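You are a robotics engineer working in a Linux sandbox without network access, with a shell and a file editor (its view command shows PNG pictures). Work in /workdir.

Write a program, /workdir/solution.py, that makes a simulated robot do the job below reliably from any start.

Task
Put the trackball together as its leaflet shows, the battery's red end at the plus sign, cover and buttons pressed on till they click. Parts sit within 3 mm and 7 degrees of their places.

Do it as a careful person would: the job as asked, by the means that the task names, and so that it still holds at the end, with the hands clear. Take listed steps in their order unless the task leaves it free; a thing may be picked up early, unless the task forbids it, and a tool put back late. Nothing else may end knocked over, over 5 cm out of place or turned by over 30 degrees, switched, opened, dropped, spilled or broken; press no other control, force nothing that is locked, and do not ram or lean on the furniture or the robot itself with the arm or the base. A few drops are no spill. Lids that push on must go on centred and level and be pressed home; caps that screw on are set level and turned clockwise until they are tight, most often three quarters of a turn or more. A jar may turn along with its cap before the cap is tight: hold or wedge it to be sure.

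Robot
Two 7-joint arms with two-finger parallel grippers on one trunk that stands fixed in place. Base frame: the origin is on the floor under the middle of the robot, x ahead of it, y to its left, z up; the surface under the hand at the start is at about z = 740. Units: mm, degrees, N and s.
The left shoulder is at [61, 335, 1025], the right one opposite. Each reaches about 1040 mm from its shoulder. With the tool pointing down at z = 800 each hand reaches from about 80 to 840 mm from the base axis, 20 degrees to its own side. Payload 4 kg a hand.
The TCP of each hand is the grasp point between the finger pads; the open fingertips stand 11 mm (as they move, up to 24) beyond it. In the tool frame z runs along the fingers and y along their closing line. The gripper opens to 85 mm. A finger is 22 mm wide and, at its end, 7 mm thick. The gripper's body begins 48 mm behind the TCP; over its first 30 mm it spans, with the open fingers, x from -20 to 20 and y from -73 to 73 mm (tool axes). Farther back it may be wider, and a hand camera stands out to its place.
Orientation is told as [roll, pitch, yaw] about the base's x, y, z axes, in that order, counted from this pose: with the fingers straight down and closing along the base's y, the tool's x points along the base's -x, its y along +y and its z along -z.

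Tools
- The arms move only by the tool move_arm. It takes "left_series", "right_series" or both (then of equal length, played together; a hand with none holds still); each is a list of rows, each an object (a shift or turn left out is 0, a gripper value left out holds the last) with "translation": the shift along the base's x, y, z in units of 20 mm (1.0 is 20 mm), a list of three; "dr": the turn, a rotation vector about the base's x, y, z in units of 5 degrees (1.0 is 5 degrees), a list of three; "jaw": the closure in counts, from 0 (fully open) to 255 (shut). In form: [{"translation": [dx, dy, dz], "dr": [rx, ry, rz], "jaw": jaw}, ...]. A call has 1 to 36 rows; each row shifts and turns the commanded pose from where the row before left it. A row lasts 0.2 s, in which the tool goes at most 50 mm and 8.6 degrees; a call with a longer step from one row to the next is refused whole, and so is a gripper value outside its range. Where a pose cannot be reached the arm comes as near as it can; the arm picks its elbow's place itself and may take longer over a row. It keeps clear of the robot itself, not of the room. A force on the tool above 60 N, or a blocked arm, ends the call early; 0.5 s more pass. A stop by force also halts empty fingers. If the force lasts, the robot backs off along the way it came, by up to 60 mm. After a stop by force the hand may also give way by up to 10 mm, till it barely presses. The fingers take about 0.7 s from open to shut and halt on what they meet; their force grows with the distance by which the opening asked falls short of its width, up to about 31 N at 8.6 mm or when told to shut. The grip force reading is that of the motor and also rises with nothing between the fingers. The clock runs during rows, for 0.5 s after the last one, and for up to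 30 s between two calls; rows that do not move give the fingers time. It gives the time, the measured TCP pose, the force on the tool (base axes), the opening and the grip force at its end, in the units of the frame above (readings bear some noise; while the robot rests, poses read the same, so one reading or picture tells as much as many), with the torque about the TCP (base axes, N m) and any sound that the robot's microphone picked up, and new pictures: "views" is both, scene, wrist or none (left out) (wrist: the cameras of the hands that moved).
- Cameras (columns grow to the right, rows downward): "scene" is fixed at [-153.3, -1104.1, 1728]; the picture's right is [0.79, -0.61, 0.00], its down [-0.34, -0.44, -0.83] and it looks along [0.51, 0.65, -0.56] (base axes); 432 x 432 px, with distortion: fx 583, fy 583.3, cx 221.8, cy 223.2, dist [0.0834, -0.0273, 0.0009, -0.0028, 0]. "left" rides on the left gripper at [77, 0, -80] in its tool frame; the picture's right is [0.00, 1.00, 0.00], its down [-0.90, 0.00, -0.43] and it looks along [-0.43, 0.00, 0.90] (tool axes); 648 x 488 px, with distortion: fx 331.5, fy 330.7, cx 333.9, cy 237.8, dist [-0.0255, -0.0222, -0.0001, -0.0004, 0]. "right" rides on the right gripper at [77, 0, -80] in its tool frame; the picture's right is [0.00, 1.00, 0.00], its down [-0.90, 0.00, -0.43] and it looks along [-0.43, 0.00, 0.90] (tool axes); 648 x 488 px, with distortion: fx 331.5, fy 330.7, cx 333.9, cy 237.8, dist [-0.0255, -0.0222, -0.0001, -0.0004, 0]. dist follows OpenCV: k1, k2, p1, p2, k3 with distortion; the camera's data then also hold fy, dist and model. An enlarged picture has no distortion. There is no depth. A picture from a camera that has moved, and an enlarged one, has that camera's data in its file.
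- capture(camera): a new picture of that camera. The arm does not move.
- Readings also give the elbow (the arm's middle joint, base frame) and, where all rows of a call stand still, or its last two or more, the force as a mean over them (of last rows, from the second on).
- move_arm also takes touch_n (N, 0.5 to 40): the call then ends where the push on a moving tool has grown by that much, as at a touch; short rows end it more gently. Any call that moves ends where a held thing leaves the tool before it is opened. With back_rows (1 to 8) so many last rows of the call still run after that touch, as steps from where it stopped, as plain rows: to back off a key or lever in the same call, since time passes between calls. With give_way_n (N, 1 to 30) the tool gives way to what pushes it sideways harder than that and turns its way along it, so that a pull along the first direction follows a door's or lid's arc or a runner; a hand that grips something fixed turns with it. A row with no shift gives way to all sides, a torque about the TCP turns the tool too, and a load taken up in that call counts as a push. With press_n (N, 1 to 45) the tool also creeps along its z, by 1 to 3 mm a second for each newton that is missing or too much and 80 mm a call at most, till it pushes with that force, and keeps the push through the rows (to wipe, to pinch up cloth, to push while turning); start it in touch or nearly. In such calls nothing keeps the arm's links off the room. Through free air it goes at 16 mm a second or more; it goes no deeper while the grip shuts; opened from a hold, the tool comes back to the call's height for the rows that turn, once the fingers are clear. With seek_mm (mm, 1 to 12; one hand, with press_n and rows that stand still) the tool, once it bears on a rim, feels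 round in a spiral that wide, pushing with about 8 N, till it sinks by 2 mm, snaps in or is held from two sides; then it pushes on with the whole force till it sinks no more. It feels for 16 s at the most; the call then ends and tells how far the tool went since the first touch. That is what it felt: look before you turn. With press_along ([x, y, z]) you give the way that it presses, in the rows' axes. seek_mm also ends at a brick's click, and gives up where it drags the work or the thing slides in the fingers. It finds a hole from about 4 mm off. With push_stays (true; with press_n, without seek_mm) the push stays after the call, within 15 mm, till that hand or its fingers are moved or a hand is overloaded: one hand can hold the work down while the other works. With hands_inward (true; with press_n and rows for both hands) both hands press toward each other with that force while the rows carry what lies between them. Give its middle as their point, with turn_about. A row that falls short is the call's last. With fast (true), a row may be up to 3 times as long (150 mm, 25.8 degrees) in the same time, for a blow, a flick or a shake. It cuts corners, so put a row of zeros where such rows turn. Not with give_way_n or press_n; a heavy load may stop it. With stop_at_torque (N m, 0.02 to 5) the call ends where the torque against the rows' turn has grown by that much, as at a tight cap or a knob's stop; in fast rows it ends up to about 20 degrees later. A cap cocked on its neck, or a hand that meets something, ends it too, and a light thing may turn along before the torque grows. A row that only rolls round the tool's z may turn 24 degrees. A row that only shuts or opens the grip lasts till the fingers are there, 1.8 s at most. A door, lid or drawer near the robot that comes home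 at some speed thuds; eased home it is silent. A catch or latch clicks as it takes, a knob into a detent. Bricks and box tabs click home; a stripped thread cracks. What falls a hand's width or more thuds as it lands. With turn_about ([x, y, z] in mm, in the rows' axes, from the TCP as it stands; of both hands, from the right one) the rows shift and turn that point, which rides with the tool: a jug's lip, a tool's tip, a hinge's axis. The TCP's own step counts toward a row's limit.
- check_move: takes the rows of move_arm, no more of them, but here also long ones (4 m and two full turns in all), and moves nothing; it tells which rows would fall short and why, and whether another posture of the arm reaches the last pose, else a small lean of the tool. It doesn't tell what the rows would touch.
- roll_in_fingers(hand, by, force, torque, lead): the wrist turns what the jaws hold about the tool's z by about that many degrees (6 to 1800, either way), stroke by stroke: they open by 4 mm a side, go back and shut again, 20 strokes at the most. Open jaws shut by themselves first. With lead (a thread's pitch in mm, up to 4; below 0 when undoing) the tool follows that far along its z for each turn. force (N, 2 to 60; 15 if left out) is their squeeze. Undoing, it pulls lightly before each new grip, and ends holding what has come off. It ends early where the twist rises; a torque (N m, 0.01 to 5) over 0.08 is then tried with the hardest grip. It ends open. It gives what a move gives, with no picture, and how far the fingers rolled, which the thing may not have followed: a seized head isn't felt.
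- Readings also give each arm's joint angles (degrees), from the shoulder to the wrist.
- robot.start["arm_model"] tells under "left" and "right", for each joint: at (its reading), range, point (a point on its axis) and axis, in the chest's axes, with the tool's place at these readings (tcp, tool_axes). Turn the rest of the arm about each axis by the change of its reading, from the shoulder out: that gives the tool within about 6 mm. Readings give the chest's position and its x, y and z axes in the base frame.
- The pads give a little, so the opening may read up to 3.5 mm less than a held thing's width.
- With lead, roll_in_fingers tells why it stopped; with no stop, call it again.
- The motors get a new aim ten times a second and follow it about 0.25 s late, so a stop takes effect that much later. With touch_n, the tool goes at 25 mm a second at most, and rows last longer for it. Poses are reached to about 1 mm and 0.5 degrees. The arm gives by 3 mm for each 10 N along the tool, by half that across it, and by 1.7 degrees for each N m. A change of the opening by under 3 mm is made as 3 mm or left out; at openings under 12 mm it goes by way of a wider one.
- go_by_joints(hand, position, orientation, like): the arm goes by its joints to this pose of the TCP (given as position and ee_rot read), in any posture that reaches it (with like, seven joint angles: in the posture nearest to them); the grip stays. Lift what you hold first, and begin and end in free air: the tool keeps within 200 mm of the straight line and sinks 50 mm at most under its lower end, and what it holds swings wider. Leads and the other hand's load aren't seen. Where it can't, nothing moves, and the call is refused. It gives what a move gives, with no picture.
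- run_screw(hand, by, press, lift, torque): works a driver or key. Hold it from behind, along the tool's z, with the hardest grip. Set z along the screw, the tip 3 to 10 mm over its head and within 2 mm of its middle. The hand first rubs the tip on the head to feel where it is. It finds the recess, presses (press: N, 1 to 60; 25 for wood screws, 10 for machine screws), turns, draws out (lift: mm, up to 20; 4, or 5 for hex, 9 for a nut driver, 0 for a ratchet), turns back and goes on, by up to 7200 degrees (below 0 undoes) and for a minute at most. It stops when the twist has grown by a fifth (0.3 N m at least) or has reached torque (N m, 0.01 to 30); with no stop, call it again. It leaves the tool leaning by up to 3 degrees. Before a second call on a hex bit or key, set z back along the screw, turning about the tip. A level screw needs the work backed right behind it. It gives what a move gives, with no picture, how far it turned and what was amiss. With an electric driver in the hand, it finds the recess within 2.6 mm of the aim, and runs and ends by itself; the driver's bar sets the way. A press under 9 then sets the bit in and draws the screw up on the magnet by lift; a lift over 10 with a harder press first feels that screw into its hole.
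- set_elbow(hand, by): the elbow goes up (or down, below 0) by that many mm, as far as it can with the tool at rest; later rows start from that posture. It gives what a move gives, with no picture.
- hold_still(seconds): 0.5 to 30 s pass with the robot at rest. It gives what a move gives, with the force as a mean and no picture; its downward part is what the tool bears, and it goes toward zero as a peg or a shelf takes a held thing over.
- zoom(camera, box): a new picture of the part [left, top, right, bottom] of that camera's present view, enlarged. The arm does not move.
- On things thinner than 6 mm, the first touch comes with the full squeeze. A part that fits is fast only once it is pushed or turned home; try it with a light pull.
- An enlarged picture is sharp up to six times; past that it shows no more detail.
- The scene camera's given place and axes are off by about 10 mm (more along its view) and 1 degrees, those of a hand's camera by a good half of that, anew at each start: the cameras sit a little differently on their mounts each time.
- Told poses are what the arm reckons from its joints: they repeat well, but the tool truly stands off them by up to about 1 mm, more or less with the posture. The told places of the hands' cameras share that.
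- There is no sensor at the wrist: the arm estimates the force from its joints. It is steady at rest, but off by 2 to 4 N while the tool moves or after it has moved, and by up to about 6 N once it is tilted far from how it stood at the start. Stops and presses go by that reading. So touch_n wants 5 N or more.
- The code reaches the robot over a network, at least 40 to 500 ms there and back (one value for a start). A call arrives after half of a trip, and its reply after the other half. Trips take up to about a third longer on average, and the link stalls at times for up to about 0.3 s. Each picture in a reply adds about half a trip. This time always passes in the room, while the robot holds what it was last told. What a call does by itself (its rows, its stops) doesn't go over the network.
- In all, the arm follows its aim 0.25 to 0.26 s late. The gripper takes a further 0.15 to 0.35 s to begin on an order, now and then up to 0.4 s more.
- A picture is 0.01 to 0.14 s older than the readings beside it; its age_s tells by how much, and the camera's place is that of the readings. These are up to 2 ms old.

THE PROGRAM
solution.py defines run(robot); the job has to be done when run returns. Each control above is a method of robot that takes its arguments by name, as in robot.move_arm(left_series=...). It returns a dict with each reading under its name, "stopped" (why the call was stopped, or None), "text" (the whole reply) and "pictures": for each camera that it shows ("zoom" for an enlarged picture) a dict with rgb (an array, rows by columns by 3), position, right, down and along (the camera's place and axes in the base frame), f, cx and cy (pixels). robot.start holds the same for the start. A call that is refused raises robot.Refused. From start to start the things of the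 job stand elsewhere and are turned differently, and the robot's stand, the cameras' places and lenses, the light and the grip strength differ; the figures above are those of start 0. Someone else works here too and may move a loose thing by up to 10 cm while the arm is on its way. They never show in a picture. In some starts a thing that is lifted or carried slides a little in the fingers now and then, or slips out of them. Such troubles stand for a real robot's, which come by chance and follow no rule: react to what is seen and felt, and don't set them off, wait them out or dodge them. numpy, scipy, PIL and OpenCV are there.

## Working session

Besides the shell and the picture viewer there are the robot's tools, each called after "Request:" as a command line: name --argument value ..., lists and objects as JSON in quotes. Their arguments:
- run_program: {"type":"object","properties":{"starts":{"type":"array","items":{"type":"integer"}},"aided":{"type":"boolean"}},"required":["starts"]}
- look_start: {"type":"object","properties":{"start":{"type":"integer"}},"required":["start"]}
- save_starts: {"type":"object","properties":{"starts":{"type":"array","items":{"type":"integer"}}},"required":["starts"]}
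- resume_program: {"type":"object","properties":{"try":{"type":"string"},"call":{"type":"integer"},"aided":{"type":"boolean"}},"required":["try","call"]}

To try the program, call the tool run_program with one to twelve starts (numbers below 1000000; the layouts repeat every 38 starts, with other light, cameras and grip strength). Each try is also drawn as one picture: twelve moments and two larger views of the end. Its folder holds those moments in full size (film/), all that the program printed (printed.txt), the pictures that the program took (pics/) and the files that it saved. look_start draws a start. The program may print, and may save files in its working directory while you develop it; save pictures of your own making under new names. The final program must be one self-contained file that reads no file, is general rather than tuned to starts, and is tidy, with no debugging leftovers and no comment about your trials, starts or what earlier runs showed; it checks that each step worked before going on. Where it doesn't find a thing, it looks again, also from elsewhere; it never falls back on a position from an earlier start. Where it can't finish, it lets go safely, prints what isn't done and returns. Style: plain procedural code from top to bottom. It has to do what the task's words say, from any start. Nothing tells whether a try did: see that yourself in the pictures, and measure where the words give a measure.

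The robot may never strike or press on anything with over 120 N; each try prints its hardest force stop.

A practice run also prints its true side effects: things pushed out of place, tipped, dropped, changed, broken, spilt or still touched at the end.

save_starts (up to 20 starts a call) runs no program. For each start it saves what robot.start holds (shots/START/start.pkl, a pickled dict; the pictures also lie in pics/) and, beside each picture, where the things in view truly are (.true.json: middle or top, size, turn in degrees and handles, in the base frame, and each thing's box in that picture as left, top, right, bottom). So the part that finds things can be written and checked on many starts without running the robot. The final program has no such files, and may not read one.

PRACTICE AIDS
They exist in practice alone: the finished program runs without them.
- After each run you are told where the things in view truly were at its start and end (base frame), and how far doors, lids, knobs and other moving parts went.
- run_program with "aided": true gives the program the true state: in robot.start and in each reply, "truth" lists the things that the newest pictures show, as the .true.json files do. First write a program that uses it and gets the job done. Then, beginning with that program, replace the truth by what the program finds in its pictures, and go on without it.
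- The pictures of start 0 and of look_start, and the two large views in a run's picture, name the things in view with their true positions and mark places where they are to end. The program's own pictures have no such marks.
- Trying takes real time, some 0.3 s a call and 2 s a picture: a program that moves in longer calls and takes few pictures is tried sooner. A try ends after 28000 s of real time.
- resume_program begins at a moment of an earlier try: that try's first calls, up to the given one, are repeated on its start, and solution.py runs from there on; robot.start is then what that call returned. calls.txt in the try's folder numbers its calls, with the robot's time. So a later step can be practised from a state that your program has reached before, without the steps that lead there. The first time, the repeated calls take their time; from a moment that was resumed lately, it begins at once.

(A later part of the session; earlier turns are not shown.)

```bash
cd /workdir/dev; wc -l *.py; cat mk.py; cat z_notes.py; cat t9.py
```

```text
   148 a_geom.py
   116 b_shapes.py
   154 c_see.py
   156 d_move.py
    70 dbg.py
    20 e1.py
    20 e2.py
    30 e3.py
    41 e4.py
    31 e5.py
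   215 e_find.py
   157 f_plan.py
   509 g_job.py
    36 lib0.py
    24 m2.py
     9 m3.py
    47 m4.py
    67 meas1.py
     6 mk.py
    15 mos.py
    27 ortho.py
    40 pts.py
    22 t1.py
     8 t2.py
    15 t3.py
    11 t4.py
    30 t5.py
    24 t6.py
    12 t7.py
    11 t8.py
    35 t9.py
    16 tab.py
     5 v1.py
    15 v2.py
    26 v3.py
    29 v4.py
    17 v5.py
    13 v6.py
    30 v7.py
    29 x_scan.py
    35 z_notes.py
  2321 total
import sys,re
names=['a_geom','b_shapes','c_see','d_move','e_find','f_plan','g_job']
s=''.join(open(f'/workdir/dev/{n}.py').read().rstrip('\n')+'\n\n\n' for n in names).rstrip('\n')+'\n'
if sys.argv[1:]==['final']: s=''.join(l for l in s.splitlines(True) if not re.match(r'\s*note(_\w+)?\(',l))
else: s+=open('/workdir/dev/z_notes.py').read()+''.join(open(f'/workdir/dev/{n}.py').read() for n in sys.argv[1:])
compile(s,'solution','exec');open('/workdir/solution.py','w').write(s)


import pickle
np.set_printoptions(precision=2, suppress=True, linewidth=200)
LOG = {"views": 0, "clock": 0.0, "file": open("notes.txt", "w")}
def fmt(a):
    if isinstance(a, float): return "%.2f" % a
    if isinstance(a, list):
        try: return str(np.array(a, float)).replace("\n", "")
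        except Exception: return str(a)
    return str(a)
def note(*args):
    print("%6.1f v%d" % (LOG["clock"], LOG["views"]), *map(fmt, args), flush=True, file=LOG["file"])
    if args[0] in ("SETBACK",): print(LOG["clock"], *args)
def note_view(job, view):
    v = {k: view[k] for k in view if k != "rgb"}
    v.update(rgb=cv2.imencode(".png", view["rgb"])[1], clock=LOG["clock"], mounts={h: m.copy() for h, m in job["mounts"].items()}, base=job["base"],
             fitted=list(job["fitted"]), loose=[dict(p) for p in job["loose"]], leaflets=job["leaflets"], truth=job["readings"].get("truth"))
    with open("views.pkl", "ab") as f: pickle.dump(v, f)
    LOG["views"] += 1
def note_reply(job, name, arguments, reply):
    LOG["clock"] = reply.get("clock", LOG["clock"])
    odd = [l[:260] for l in reply["text"].split("\n") if name not in ("capture", "zoom") and not l.startswith(("left", "right", "clock", "chest")) and l.strip()]
    if odd: note("    [%s]" % name, odd)
def note_state(job):
    note("base", job["base"][:3, 3], heading(job["base"]), "leaflet", [f[:2, 3] for f in job["leaflets"]])
    for p in job["loose"]: note("  ", p["kind"], p["pose"][:3, 3], heading(p["pose"]), "up", p["pose"][2, :3])
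NAMES = {"sensor": "sensor board", "battery": "blue battery", "cup": "bearing cup", "cover": "palm cover", "button": "click button", "ball": "trackball ball"}
MID = {"sensor": 5, "battery": 0, "cup": 8, "cover": 12, "button": 11, "ball": 0}
def truth_of(job, kind, pose=None):
    T = [t for t in job["readings"].get("truth") or [] if NAMES[kind].split()[-1] == t["name"].split()[-1]]
    if not T: return ""
    if pose is None: return [(t["centre"], t["yaw"], t["tilt"]) for t in T]
    c = apply(pose, [0, 0, MID[kind]]); t = min(T, key=lambda t: norm(c - t["centre"]))
    return "ERR %s tilt true %s est %.1f" % (c - t["centre"], t["tilt"], math.degrees(math.asin(abs(pose[2, 0])) if kind == "battery" else math.acos(np.clip(pose[2, 2], -1, 1))))
from dbg import *
import time
G=load('a_geom','b_shapes','c_see','d_move','e_find','f_plan');globals().update({k:v for k,v in G.items() if k[0]!='_'})
KIND={'trackball base':'base','sensor board':'sensor','blue battery':'battery','bearing cup':'cup','palm cover':'cover','click button':'button','trackball ball':'ball'}
def layout(s):
    th={}
    for c in ['scene','left','right']:
        for o in json.load(open(f'/workdir/shots/{s}/pics/000_{c}.true.json'))['things']: th[(o['name'],tuple(o['centre']))]=o
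    job={'loose':[],'fitted':[],'failed grips':[],'room':np.full(MAP_SIZE,99.),'leaflet':None}
    for o in th.values():
        k=KIND.get(o['name'])
        if o['name']=='trackball leaflet': job['leaflet']=shift(o['centre'][0]-96,o['centre'][1],740)
        if not k: continue
        P=shift(*o['centre'][:2],o['centre'][2] if k in('ball','battery') else o['foot_top_z'][0])@turn(z=o['yaw']+(90 if k=='button' else 0))
        if k=='button' and o['tilt']>80: P=shift(*o['centre'][:2],750)@turn(z={567:-59,601:-28.5}[o['centre'][0]] if s==10 else 7)@turn(x=90)@shift(z=-11)
        if k=='base': job['base']=P
        else: job['loose'].append({'kind':k,'pose':plain(k,P)})
    if job['leaflet'] is None: job['leaflet']=shift(max(job['base'][0,3]+85,max(p['pose'][0,3] for p in job['loose'])+24),job['base'][1,3],740)
    return job
if __name__=='__main__':
  for s in map(int,sys.argv[1:]) if sys.argv[1:] else range(38):
    job=layout(s);out=[];t0=time.time()
    for k in ['sensor','battery','cup','cover','button','button','ball']:
        seats=[S for S in SEATS[k] if not any(f==k and norm(S[:3,3]-p[:3,3])<9 for f,p in job['fitted'])]
        parts=[p for p in job['loose'] if p['kind']==k]
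        if not parts: out.append(k[:3]+' ?');continue
        goals=[job['base']@S for S in seats]
        pl=[x for x in (plan_move(job,p,goals,MAY_FALL.get(k,0)) for p in parts) if x];tag=''
        if not pl: pl=[x for x in (plan_detour(job,p,goals) for p in parts) if x];tag='D'
        if not pl: out.append(k[:3]+' NONE');part=parts[0];rel=seats[0]
        else:
            b=min(pl,key=lambda x:x['cost']);part=b['part'];rel=inverse(job['base'])@b['goal'] if not tag else seats[0]
            out.append('%s%s %s w%d %.0f/%.0f c%.1f'%(k[:3],tag,b['hand'][0],b['width'],angles_of(b['start']@b['grip'])[1],angles_of(b['goal']@b['grip'])[1],b['cost']))
        job['loose']=[p for p in job['loose'] if p is not part];job['fitted'].append((k,rel))
    print(s,'|'.join(out),round(time.time()-t0,1),flush=True)
```

```bash
cd /workdir/dev; cat g_job.py
```

```text
# ---------------------------------------------------------------------------
# Looking over the table
# ---------------------------------------------------------------------------

ORDER = ["sensor", "battery", "cup", "cover", "button", "button", "ball"]

# Tool poses for the left hand (x, y, z, yaw, pitch), mirrored for the right: two rounds of looks from different places.
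ROUNDS = [[(580, 300, 990, 25, 8), (620, 130, 960, 10, 6), (560, -40, 980, 0, 3)],
          [(500, 360, 960, 30, 0), (480, 160, 950, 15, 0), (470, -30, 950, 0, 0), (640, 60, 930, 20, -8), (690, 240, 950, 10, -5)]]


def parking(hand):
    return tool_at(380, 470 * SIDE[hand], 1050, 55 * SIDE[hand])


def route(job, hand, goal, load, width, but):
    """Tool poses up, across and down to a goal, over everything that is known to stand in the way."""
    start = tool_pose(job, hand)
    solids = surroundings(job, but) if job["base"] is not None else []
    pieces = hand_shape(round(max(opening(job, hand), width or 0))) + list(load)
    floor = max(start[2, 3], goal[2, 3])
    if not load and norm(start[:2, 3] - goal[:2, 3]) > 110:
        floor = max(floor, TABLE + 135)
    for height in floor + np.arange(0, 200, 12):
        first, last = raised(start, height - start[2, 3]), raised(goal, height - goal[2, 3])
        across = way_round(hand, first, last, job["readings"][hand + "_joint angles"][6], 15.0 if load else 35.0)
        if all(clearance(pieces, drawn_in(hand, tool), solids) > 5 for tool in across[:-1]):
            break
    rise = path_between(start, first, 0, 15.0 if load else 30.0) if height > start[2, 3] + 1 else []
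    sink = path_between(last, goal, 0, 15.0 if load else 25.0) if height > goal[2, 3] + 1 else []
    return [drawn_in(hand, tool) for tool in (rise + across + sink)[:-1]] + [goal]


def travel(job, hand, goal, load=(), width=None, but=None):
    """Takes a hand to a pose, with the other one out of its way. Tells whether it arrived."""
    if job["working"] not in (hand, None):
        park(job, job["working"])
    job["working"] = hand
    for _ in range(3):
        reply = follow(job, hand, route(job, hand, goal, load, width, but), width)
        miss = step_between(tool_pose(job, hand), goal)
        note("  MISS", hand, miss, job["readings"][hand + "_joint angles"]) if norm(miss) > 3 else None
        if reply["stopped"] or norm(miss) < 3:
            return not reply["stopped"]
    return False


def swing_to_parking(job, hand):
    """Brings an arm to its parking place by its joints, the elbow up and the wrist unwound."""
    tool = parking(hand)
    yaw, pitch, roll = angles_of(tool)
    try:
        command(job, "go_by_joints", hand=hand, position=tool[:3, 3].tolist(), orientation=[roll, pitch, yaw],
                like=postures(hand, tool[None])[0][0].tolist())
    except job["robot"].Refused:
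        note("  go_by_joints refused", hand)
        travel(job, hand, tool)


def park(job, hand):
    job["working"] = hand
    if not travel(job, hand, parking(hand), width=85):
        tool = tool_pose(job, hand)
        travel(job, hand, drawn_in(hand, shift(-60, 0, 1020 - tool[2, 3]) @ tool))
        swing_to_parking(job, hand)
    job["working"] = None


def look_round(job, hand, stations):
    views = []
    for x, y, z, yaw, pitch in stations:
        travel(job, hand, tool_at(x, y * SIDE[hand], z, yaw * SIDE[hand], pitch), width=85)
        views.append(look(job, hand))
    return views


def look_at_base(job, hand, count):
    """Pictures of the base from several sides, beginning with the side that the camera is on."""
    middle, side = raised(job["base"], 16)[:3, 3], SIDE[hand]
    azimuth = math.degrees(math.atan2(middle[1] - 330 * side, middle[0] - 60))
    stations = []
    for yaw in (30, 90, 150, 210):
        tools = [aimed_at(middle, 215, azimuth + side * yaw, pitch) for pitch in (0, -10, 10, -20, 20, -30)]
        stations += [tool for tool in tools if strain(hand, [tool])[0] < 0.9
                     and clearance(hand_shape(85), tool, surroundings(job), 20) > 15][:1]
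    views = []
    while stations and len(views) < count:
        rolls = postures(hand, np.array(stations))[0][:, 6]
        if travel(job, hand, stations.pop(abs(rolls - job["readings"][hand + "_joint angles"][6]).argmin()), width=85):
            views.append(look(job, hand))
    return views


def mount_from_pads(views):
    """A first idea of how a camera sits on its hand, from where it sees the finger pads."""
    terms = []
    for view in views:
        pads, links = visible_pads(round(view["width"], 1))
        terms.append((view, pads, lambda mount: (nudge(CAMERA_ON_TOOL, mount), shift()), links))
    return fit(terms, np.zeros(6), [5, 5, 8, 0.3, 0.3, 0.3], [14, 12, 8, 5, 5])[0]


def calibrate(job, hand, views):
    """Finds how a camera sits on its hand, by looking at the base from several sides. Tells whether the looks agree."""
    views, fits = views + look_at_base(job, hand, 4), []
    for rest in RESTS["base"]:
        base = job["base"] @ rest
        terms = [(view, SHAPES["base"], lambda p, view=view: (view["tool"] @ nudge(CAMERA_ON_TOOL, p[:6]), nudge(base, np.r_[p[6:8], 0, 0, 0, p[8]])),
                  placed(finger_shape(85), view["tool"])) for view in views]
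        params, _, counts = fit(terms, np.r_[job["mounts"][hand], 0, 0, 0], [5, 5, 5, 1, 1, 1, 5, 5, 3], [8, 6, 4, 4, 2, 2, 1, 1, 1])
        fits.append((params[:6], nudge(base, np.r_[params[6:8], 0, 0, 0, params[8]]), counts))
    mount, base, counts = max(fits, key=lambda result: result[2][:, 1].sum())
    shares = [on_edge / points for points, on_edge in counts if points > 80]
    note("calibrate", hand, mount, shares, [result[2][:, 1].sum() for result in fits])
    agreed = len(shares) >= 2 and min(shares) > 0.5
    if agreed:
        job["mounts"][hand], job["base"] = mount, base
        job["calibrated"].add(hand)
    return agreed


def missing(job):
    """The kinds of the parts that are still to be fitted, in the leaflet's order."""
    kinds = list(ORDER)
    for kind, _ in job["fitted"]:
        kinds.remove(kind)
    return kinds


def survey(job, thorough):
    """Looks over the table with both hands and notes where things are. Tells whether it found the base."""
    views = []
    for hand in sorted(SIDE, key=lambda hand: hand != job["working"]):
        own = look_round(job, hand, ROUNDS[0] + ROUNDS[1] * thorough)
        if hand not in job["calibrated"]:
            job["mounts"][hand] = mount_from_pads(own)
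        views += own
    job["leaflets"] = find_leaflet(job, views) or job["leaflets"]
    bases = candidates(job, "base", assembly(job), views)
    if not bases or not (job["leaflets"] or thorough):
        return False
    job["base"], job["loose"] = bases[0], []
    for hand in sorted(set(SIDE) - job["calibrated"], key=lambda hand: hand != job["working"]):
        if not calibrate(job, hand, [view for view in views if view["hand"] == hand]):
            return False
    if not measure_base(job, views):
        return False
    for kind in dict.fromkeys(missing(job)):
        fitted = [middle_of(kind, job["base"] @ pose) for other, pose in job["fitted"] if other == kind]
        poses = [pose for pose in candidates(job, kind, SHAPES[kind], views)
                 if all(norm(middle_of(kind, pose) - middle) > 15 for middle in fitted)]
        job["loose"] += [{"kind": kind, "pose": settled(kind, pose, 3.5), "clicked": False} for pose in poses[:missing(job).count(kind)]]
    job["room"] = map_clutter(job, views)
    note_state(job)
    return True


def measure_base(job, views, load=()):
    """Measures the base again, near where it was. Tells whether it is there."""
    others = list(load) + [piece for kind, pose in job["fitted"] for piece in placed(SHAPES[kind], job["base"] @ pose)]
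    others += [piece for part in job["loose"] if not load for piece in placed(SHAPES[part["kind"]], part["pose"])]
    pose = refine(job, SHAPES["base"], job["base"], views, [3, 3, 0.3, 0.1, 0.1, 2], [6, 4], others)[0]
    pose, share, count = refine(job, SHAPES["base"], pose, views, [2, 2, 0.3, 0.1, 0.1, 1], [2, 1, 1], others)
    note("  base", step_between(job["base"], pose), share, count)
    if share < 0.55 or count < 25:
        return False
    job["base"] = shift(*pose[:2, 3], TABLE) @ turn(z=heading(pose))
    return True


def measure_part(job, kind, pose, views, others):
    """A part's pose near the given one, and the share of its outline that bears it out."""
    pose = refine(job, SHAPES[kind], pose, views, [4, 4, 2, 3, 3, 6], [7, 5, 3], others)[0]
    pose, share, count = refine(job, SHAPES[kind], pose, views, [3, 3, 3, 5, 5, 4], [2.5, 2, 1.5, 1.5], others)
    return plain(kind, pose), share if count >= 15 else 0.0


def track(job, part, views):
    """Measures a loose part again; it is taken to rest level where that fits as well. Tells whether it is there."""
    kind, others = part["kind"], surroundings(job, part)
    pose, share = measure_part(job, kind, part["pose"], views, others)
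    level, level_share, _ = refine(job, SHAPES[kind], settled(kind, pose, 2.0), views, [2, 2, 0.01, 0.01, 0.01, 2], [2, 1.5, 1.5], others)
    note("  track", kind, len(views), step_between(part["pose"], pose), share, step_between(pose, level), level_share)
    if share > 0.5:
        part["pose"] = plain(kind, level) if level_share > share - 0.2 else pose
    return share > 0.5


# ---------------------------------------------------------------------------
# Taking a part and letting it go
# ---------------------------------------------------------------------------


def backed_off(tool, by):
    """The pose from which the fingers come down on either side of a part, this much higher."""
    closing = tool[:3, 1]
    way = np.array([0, 0, 1]) - closing * closing[2]
    return shift(*(way * by / way[2])) @ tool


def side_view(job, hand, hover, width):
    """A pose near the hovering one, from which the camera sees the same place at another angle."""
    solids = surroundings(job)
    for x, y in [(-60, 0), (-35, 50), (-35, -50), (0, 60), (0, -60), (35, 45), (35, -45), (60, 0)]:
        tool = shift(*(turn(z=angles_of(hover)[0] + 180)[:3, :3] @ [x, y, 30])) @ hover
        if strain(hand, [tool])[0] < 0.9 and clearance(hand_shape(width), tool, solids, 12) > 10:
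            return tool
    return drawn_in(hand, raised(hover, 60))


def roomy_opening(tool, width, solids):
    """The widest opening, up to 7 mm a side more than the part, that leaves the fingers clear."""
    least = min(clearance(finger_shape(min(width + 5, 85)), tool, solids), 3.0)
    for extra in (14, 11, 8):
        if clearance(finger_shape(min(width + extra, 85)), tool, solids) >= least - 0.01:
            return min(width + extra, 85)
    return min(width + 5, 85)


def holding(job, plan):
    return -4.5 < opening(job, plan["hand"]) - plan["width"] < 2.0


def pick(job, plan):
    """Takes a part as planned and lifts it, noting its pose in the tool's frame. Tells whether it has it."""
    part, hand, width = plan["part"], plan["hand"], plan["width"]
    kind, planned = part["kind"], part["pose"]
    grip = inverse(planned) @ plan["start"] @ plan["grip"]
    wide = roomy_opening(planned @ grip, width, surroundings(job, part))
    travel(job, hand, side_view(job, hand, backed_off(planned @ grip, HOVER), wide), width=wide)
    views = [look(job, hand, middle_of(kind, planned), 70)]
    job["sure"] = track(job, part, views)
    if job["sure"]:
        travel(job, hand, backed_off(part["pose"] @ grip, HOVER), but=part)
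        views.append(look(job, hand, middle_of(kind, part["pose"]), 50))
        job["sure"] = track(job, part, views[1:]) and track(job, part, views)
    tool = part["pose"] @ grip
    if not job["sure"] or norm(step_between(planned @ grip, tool)) > 9:
        return False
    note("  pick at", part["pose"][:3, 3], heading(part["pose"]), "open", wide, truth_of(job, kind))
    if not move_to(job, hand, backed_off(tool, 20), touch_n=10)["stopped"]:
        move_to(job, hand, tool, 10.0, touch_n=10)
    note("  down", step_between(tool, tool_pose(job, hand)))
    if norm(tool[:3, 3] - tool_pose(job, hand)[:3, 3]) < 2.5:
        set_fingers(job, hand, 0)
        note("  closed", opening(job, hand))
        if holding(job, plan):
            plan["held"] = shift(*(inverse(tool_pose(job, hand)) @ tool)[:3, 3] * [1, 0, 1]) @ inverse(plan["grip"])
            move_to(job, hand, backed_off(tool, 40), 10.0)
            job["sure"] = holding(job, plan)
            return job["sure"]
        set_fingers(job, hand, wide)
    job["failed grips"].append((hand, tool))
    job["sure"] = False
    move_to(job, hand, backed_off(tool_pose(job, hand), HOVER))
    return False


def measure_held(job, plan):
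    """Measures how the part lies in the fingers now. Tells whether it was seen there."""
    kind, hand, held = plan["part"]["kind"], plan["hand"], plan["held"]
    view = look(job, hand, middle_of(kind, tool_pose(job, hand) @ held), 50)
    camera, fingers = nudge(CAMERA_ON_TOOL, job["mounts"][hand]), finger_shape(round(view["width"]))
    pinch = shift(z=fingertip(plan["width"]) - 5)
    slides = [(0, 0, 0)] + [(x, z, angle) for x in (0, -6, 6) for z in (0, 6) for angle in (0, -12, 12, -25, 25)][1:]
    best = (0.0, held)
    for x, z, angle in slides:
        start = shift(x, 0, z) @ pinch @ turn(y=angle) @ inverse(pinch) @ held
        term = (view, SHAPES[kind], lambda step: (camera, nudge(start, step)), fingers)
        step, _, counts = fit([term], np.zeros(6), [3, 0.7, 1.0 if kind == "ball" else 2.5, 0.7, 4, 1.5], [5, 4, 2.5, 1.5, 1.5])
        best = max(best, (counts[0, 1] / max(counts[0, 0], 20), nudge(start, step)), key=lambda result: result[0])
        if best[0] > 0.72:
            break
    note("  held", step_between(held, best[1]), best[0], (x, z, angle), truth_of(job, kind, view["tool"] @ best[1]))
    if best[0] > 0.45:
        plan["held"] = best[1]
    return best[0] > 0.45 and holding(job, plan)


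def carry(job, plan, pose):
    """Carries the held part to a pose. Tells whether it got there with it."""
    load = placed(SHAPES[plan["part"]["kind"]], plan["held"])
    return travel(job, plan["hand"], pose @ inverse(plan["held"]), load, but=plan["part"]) and holding(job, plan)


def lower(job, hand, tool):
    """Lowers the tool toward a pose till it touches, and takes the push off again."""
    if not move_to(job, hand, tool, 5.0, touch_n=7)["stopped"]:
        shortfall = step_between(tool, tool_pose(job, hand))[:3]
        if norm(shortfall) > 1.2:
            command(job, "move_arm", **{hand + "_series": [{"translation": (shortfall / 20).tolist()}]})


def let_go(job, plan):
    """Opens the fingers a little and draws them up."""
    hand = plan["hand"]
    plan["part"]["pose"] = plain(plan["part"]["kind"], tool_pose(job, hand) @ plan["held"])
    set_fingers(job, hand, plan["width"] + 5)
    move_to(job, hand, backed_off(tool_pose(job, hand), 40), 10.0)


def set_down(job, plan, goals):
    """Sets the held part down at the handiest of the goals, or where it is."""
    hand, part = plan["hand"], plan["part"]
    tools = np.array(goals) @ inverse(plan["held"])
    costs = stance_costs(hand, raised(tools, 3), plan["width"]) + np.linalg.norm(tools[:, :3, 3] - tool_pose(job, hand)[:3, 3], axis=1) / 200
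    goal = goals[best_stance(job, raised(tools, 3), costs, plan["width"], surroundings(job, part))[1]]
    note("  set down", goal[:3, 3])
    if carry(job, plan, raised(goal, 35)) and measure_held(job, plan):
        carry(job, plan, raised(goal, 12))
    if holding(job, plan):
        tool = tool_pose(job, hand)
        lower(job, hand, raised(tool, goal[2, 3] - (tool @ plan["held"])[2, 3] - 3))
        let_go(job, plan)


def put_back(job, plan):
    """Sets the held part down where it came from, or else on a free spot."""
    part = plan["part"]
    spots = [shift(*spot) @ turn(z=angle) @ WAYSIDE_RESTS[part["kind"]][0] for spot in free_spots(job, part, 3) for angle in range(0, 360, 30)]
    set_down(job, plan, [plan["start"]] * (not on_base(job, plan["start"])) + spots)


def on_base(job, pose):
    return bool(np.all(abs((inverse(job["base"]) @ pose)[:2, 3]) < 75))


# ---------------------------------------------------------------------------
# Fitting a part
# ---------------------------------------------------------------------------

ENTRY = {"sensor": 12, "battery": 17, "cup": 9, "cover": 17, "button": 9, "ball": 16}  # clear of its seat's walls, this high
PRESS_AT = {"cover": 24, "button": 22}  # the parts that click, and the height of their tops
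HIDDEN_BY = {"sensor": "cup", "battery": "cover"}


def free_seats(job, kind):
    return [job["base"] @ seat for seat in SEATS[kind]
            if not any(other == kind and norm(seat[:3, 3] - pose[:3, 3]) < 9 for other, pose in job["fitted"])]


def misfit(kind, pose, seat):
    """How far a part is from a seat, in mm and in degrees."""
    spin = min((step_between(plain(kind, same), pose)[3:] for same in same_poses(kind, [seat])), key=norm)
    return norm(middle_of(kind, pose) - middle_of(kind, seat)), norm(spin[:2] if SYMMETRY[kind] > 2 else spin)


def seat_under(job, part, distance, angle):
    """The free seat that a loose part is within this distance and angle of, or None."""
    for seat in free_seats(job, part["kind"]):
        if np.all(np.array(misfit(part["kind"], part["pose"], seat)) < [distance, angle]):
            return seat
    return None


def least_fall(job, plan, tool):
    """How far above its seat the part has to be let go for the fingers to stay clear; None if that is too far."""
    solids, most = surroundings(job, plan["part"]), MAY_FALL.get(plan["part"]["kind"], 0.0)
    if stance_costs(plan["hand"], raised(tool, most)[None], plan["width"])[0] == np.inf:
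        return None
    for fall, gap in [(fall, 1.0) for fall in np.arange(0, most, 1.0)] + [(most, -0.5)]:
        if clearance(hand_shape(min(plan["width"] + 5, 85)), raised(tool, fall), solids) > gap:
            return fall
    return None


def insert(job, plan):
    """Brings the held part into its seat, measuring part and base on the way. Tells whether it went in."""
    kind, hand = plan["part"]["kind"], plan["hand"]
    seat = inverse(job["base"]) @ plan["goal"]
    clear = max(ENTRY[kind] + 10, TABLE + 40 - lowest(SHAPES[kind], plan["goal"]))
    for aside in (0, 0, 1.5, -1.5):
        for height in (clear, ENTRY[kind] + 3):
            if not (carry(job, plan, raised(job["base"] @ seat, height)) and measure_held(job, plan)):
                return False
            view = look(job, hand)
            job["sure"] = measure_base(job, [view], placed(SHAPES[kind], view["tool"] @ plan["held"]))
            tool = job["base"] @ seat @ inverse(plan["held"])
            fall = least_fall(job, plan, tool)
            if fall is None or not job["sure"]:
                return False
        tool = shift(*(aside * unit(tool[:3, 0] * [1, 1, 0]))) @ tool
        move_to(job, hand, raised(tool, ENTRY[kind] + 1), touch_n=8)
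        lower(job, hand, raised(tool, fall or -4))
        height = tool_pose(job, hand)[2, 3] - tool[2, 3]
        note("  lowered", step_between(tool, tool_pose(job, hand)), "fall", fall, job["readings"][hand + "_ft_force"])
        if not holding(job, plan):
            return False
        if height < max(fall + 1.5, 4.0):
            return True
    return False


def pressing_pose(job, hand, part, along):
    """The tool pose at which the shut fingertips meet a part's top, this far along it from the middle."""
    point = apply(part["pose"], [along, 0, PRESS_AT[part["kind"]]])
    tools = np.array([shift(*point) @ turn(z=heading(part["pose"]) + yaw) @ shift(11 * np.sign(lean)) @ turn(y=lean) @ DOWN
                      @ shift(11 * np.sign(lean), 0, -fingertip(0)) for yaw in (0, 90, 180, 270) for lean in (0, 8, -8, 16, -16, 24, -24)])
    costs = stance_costs(hand, tools, 0) + [norm(step_between(tool_pose(job, hand), tool)[3:]) / 300 for tool in tools]
    cost, best = best_stance(job, tools, costs, 0, surroundings(job, part))
    return tools[best] if cost < np.inf else None


def press(job, hand, tool, limit):
    """Presses straight down from a pose till a click is heard or the force has reached the limit, and eases off again."""
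    clicks, idle = job["clicks"], np.array(job["readings"][hand + "_ft_force"], float)
    gone, force = np.zeros(3), np.zeros(3)
    while job["clicks"] == clicks and force[2] < limit and gone[2] > -48:
        step = np.r_[np.sign(force[:2]) * np.maximum(abs(force[:2]) - 2.5, 0) / 4, -4.0 if force[2] < limit - 12 else -2.5]
        reply = command(job, "move_arm", **{hand + "_series": [{"translation": (step / 20).tolist()}, {}]})
        gone, force = gone + step, reply[hand + "_ft_force"] - idle
        note("    press", force, step_between(tool, tool_pose(job, hand))[:3])
        if reply["stopped"]:
            break
    command(job, "move_arm", **{hand + "_series": [{"translation": ((-gone + [0, 0, 15]) / 80).tolist()}] * 4})
    return job["clicks"] > clicks


def click_in(job, part):
    """Presses a part that lies in its seat till it clicks: in the middle, then toward its ends."""
    for along, limit in ((0, 33), (12, 36), (-12, 36), (0, 42)):
        for hand in sorted(SIDE, key=lambda hand: hand != job["working"]):
            tool = None if part["clicked"] else pressing_pose(job, hand, part, along)
            if tool is not None and travel(job, hand, raised(tool, 20), width=0):
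                set_fingers(job, hand, 0)
                move_to(job, hand, raised(tool, 3), 10.0, touch_n=8)
                part["clicked"] = press(job, hand, tool, limit)
                break


def inspect(job, part):
    """Measures the base and a part on it, and sees that the fitted parts are still in place."""
    hand = job["working"] or "left"
    views = look_at_base(job, hand, 2)
    job["sure"] = measure_base(job, views)
    if job["sure"]:
        pose, share = measure_part(job, part["kind"], part["pose"], views, surroundings(job, part))
        note("  inspect", part["kind"], share, [misfit(part["kind"], pose, job["base"] @ seat) for seat in SEATS[part["kind"]]], truth_of(job, part["kind"], pose))
        part["pose"], job["sure"] = pose, share > 0.5
    return job["sure"]


def finish(job, part):
    """Checks a part that has been let go in its seat, presses it home if it clicks, and notes it as fitted."""
    kind = part["kind"]
    if not inspect(job, part):
        return
    if kind in PRESS_AT and not part["clicked"] and seat_under(job, part, 6.0, 12.0) is not None:
        click_in(job, part)
        if not (part["clicked"] and inspect(job, part)):
            return
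    seat = seat_under(job, part, *((6.0, 12.0) if part["clicked"] else (2.6, 6.0)))
    if seat is not None:
        job["loose"] = [other for other in job["loose"] if other is not part]
        job["fitted"].append((kind, inverse(job["base"]) @ seat))


def plan_for(job, kind):
    """The best way to bring a part of a kind to its seat, or else toward it; None if there is none."""
    parts, seats = [part for part in job["loose"] if part["kind"] == kind], free_seats(job, kind)
    plans = [plan for plan in (plan_move(job, part, seats, MAY_FALL.get(kind, 0.0)) for part in parts) if plan]
    plans = plans or [plan for plan in (plan_detour(job, part, seats) for part in parts) if plan]
    return min(plans, key=lambda plan: plan["cost"], default=None)


def advance(job, kind):
    """One attempt at fitting a part of a kind."""
    for part in job["loose"]:
        if part["kind"] == kind and not part.get("checked") and seat_under(job, part, 5.0, 12.0) is not None:
            part["checked"] = True
            return finish(job, part)
    plan = plan_for(job, kind)
    job["sure"] = plan is not None
    note("PLAN", kind, *([plan["hand"], plan["width"], angles_of(plan["start"] @ plan["grip"]), angles_of(plan["goal"] @ plan["grip"]), inverse(plan["grip"])[:3, 3], plan["cost"], plan.get("detour")] if plan else []))
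    if plan is None or not pick(job, plan):
        return
    clicks, part = job["clicks"], plan["part"]
    if plan.get("detour"):
        set_down(job, plan, [plan["goal"]])
    elif insert(job, plan):
        let_go(job, plan)
        part.update(clicked=job["clicks"] > clicks, checked=True)
        finish(job, part)
    elif holding(job, plan):
        put_back(job, plan)
    else:
        job["sure"] = False


def run(robot):
    job = {"robot": robot, "readings": dict(robot.start), "working": None, "calibrated": set(), "sure": False, "clicks": 0,
           "mounts": {hand: np.zeros(6) for hand in SIDE}, "offsets": {hand: np.zeros(6) for hand in SIDE},
           "base": None, "leaflets": [], "loose": [], "fitted": [], "failed grips": []}
    job["biases"] = {hand: make_view(robot.start["pictures"][hand], hand, 0)["tool"][:3, 3] - read_tool(job, hand)[:3, 3] for hand in SIDE}
    for hand in SIDE:
        swing_to_parking(job, hand)
    setbacks, fruitless = 0, 0
    while missing(job) and setbacks < 12 and fruitless < 3:
        kind, fitted = missing(job)[0], len(job["fitted"])
        if not job["sure"]:
            job["sure"] = survey(job, fruitless > 0) and any(part["kind"] == kind for part in job["loose"])
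            fruitless = 0 if job["sure"] else fruitless + 1
        if job["sure"]:
            advance(job, kind)
        setbacks = setbacks + 1 if len(job["fitted"]) <= fitted else 0
        note("SETBACK", kind) if setbacks else None
    if job["working"]:
        park(job, job["working"])
    print("Not fitted: " + ", ".join(missing(job)) if missing(job) else "The trackball is assembled.")
```

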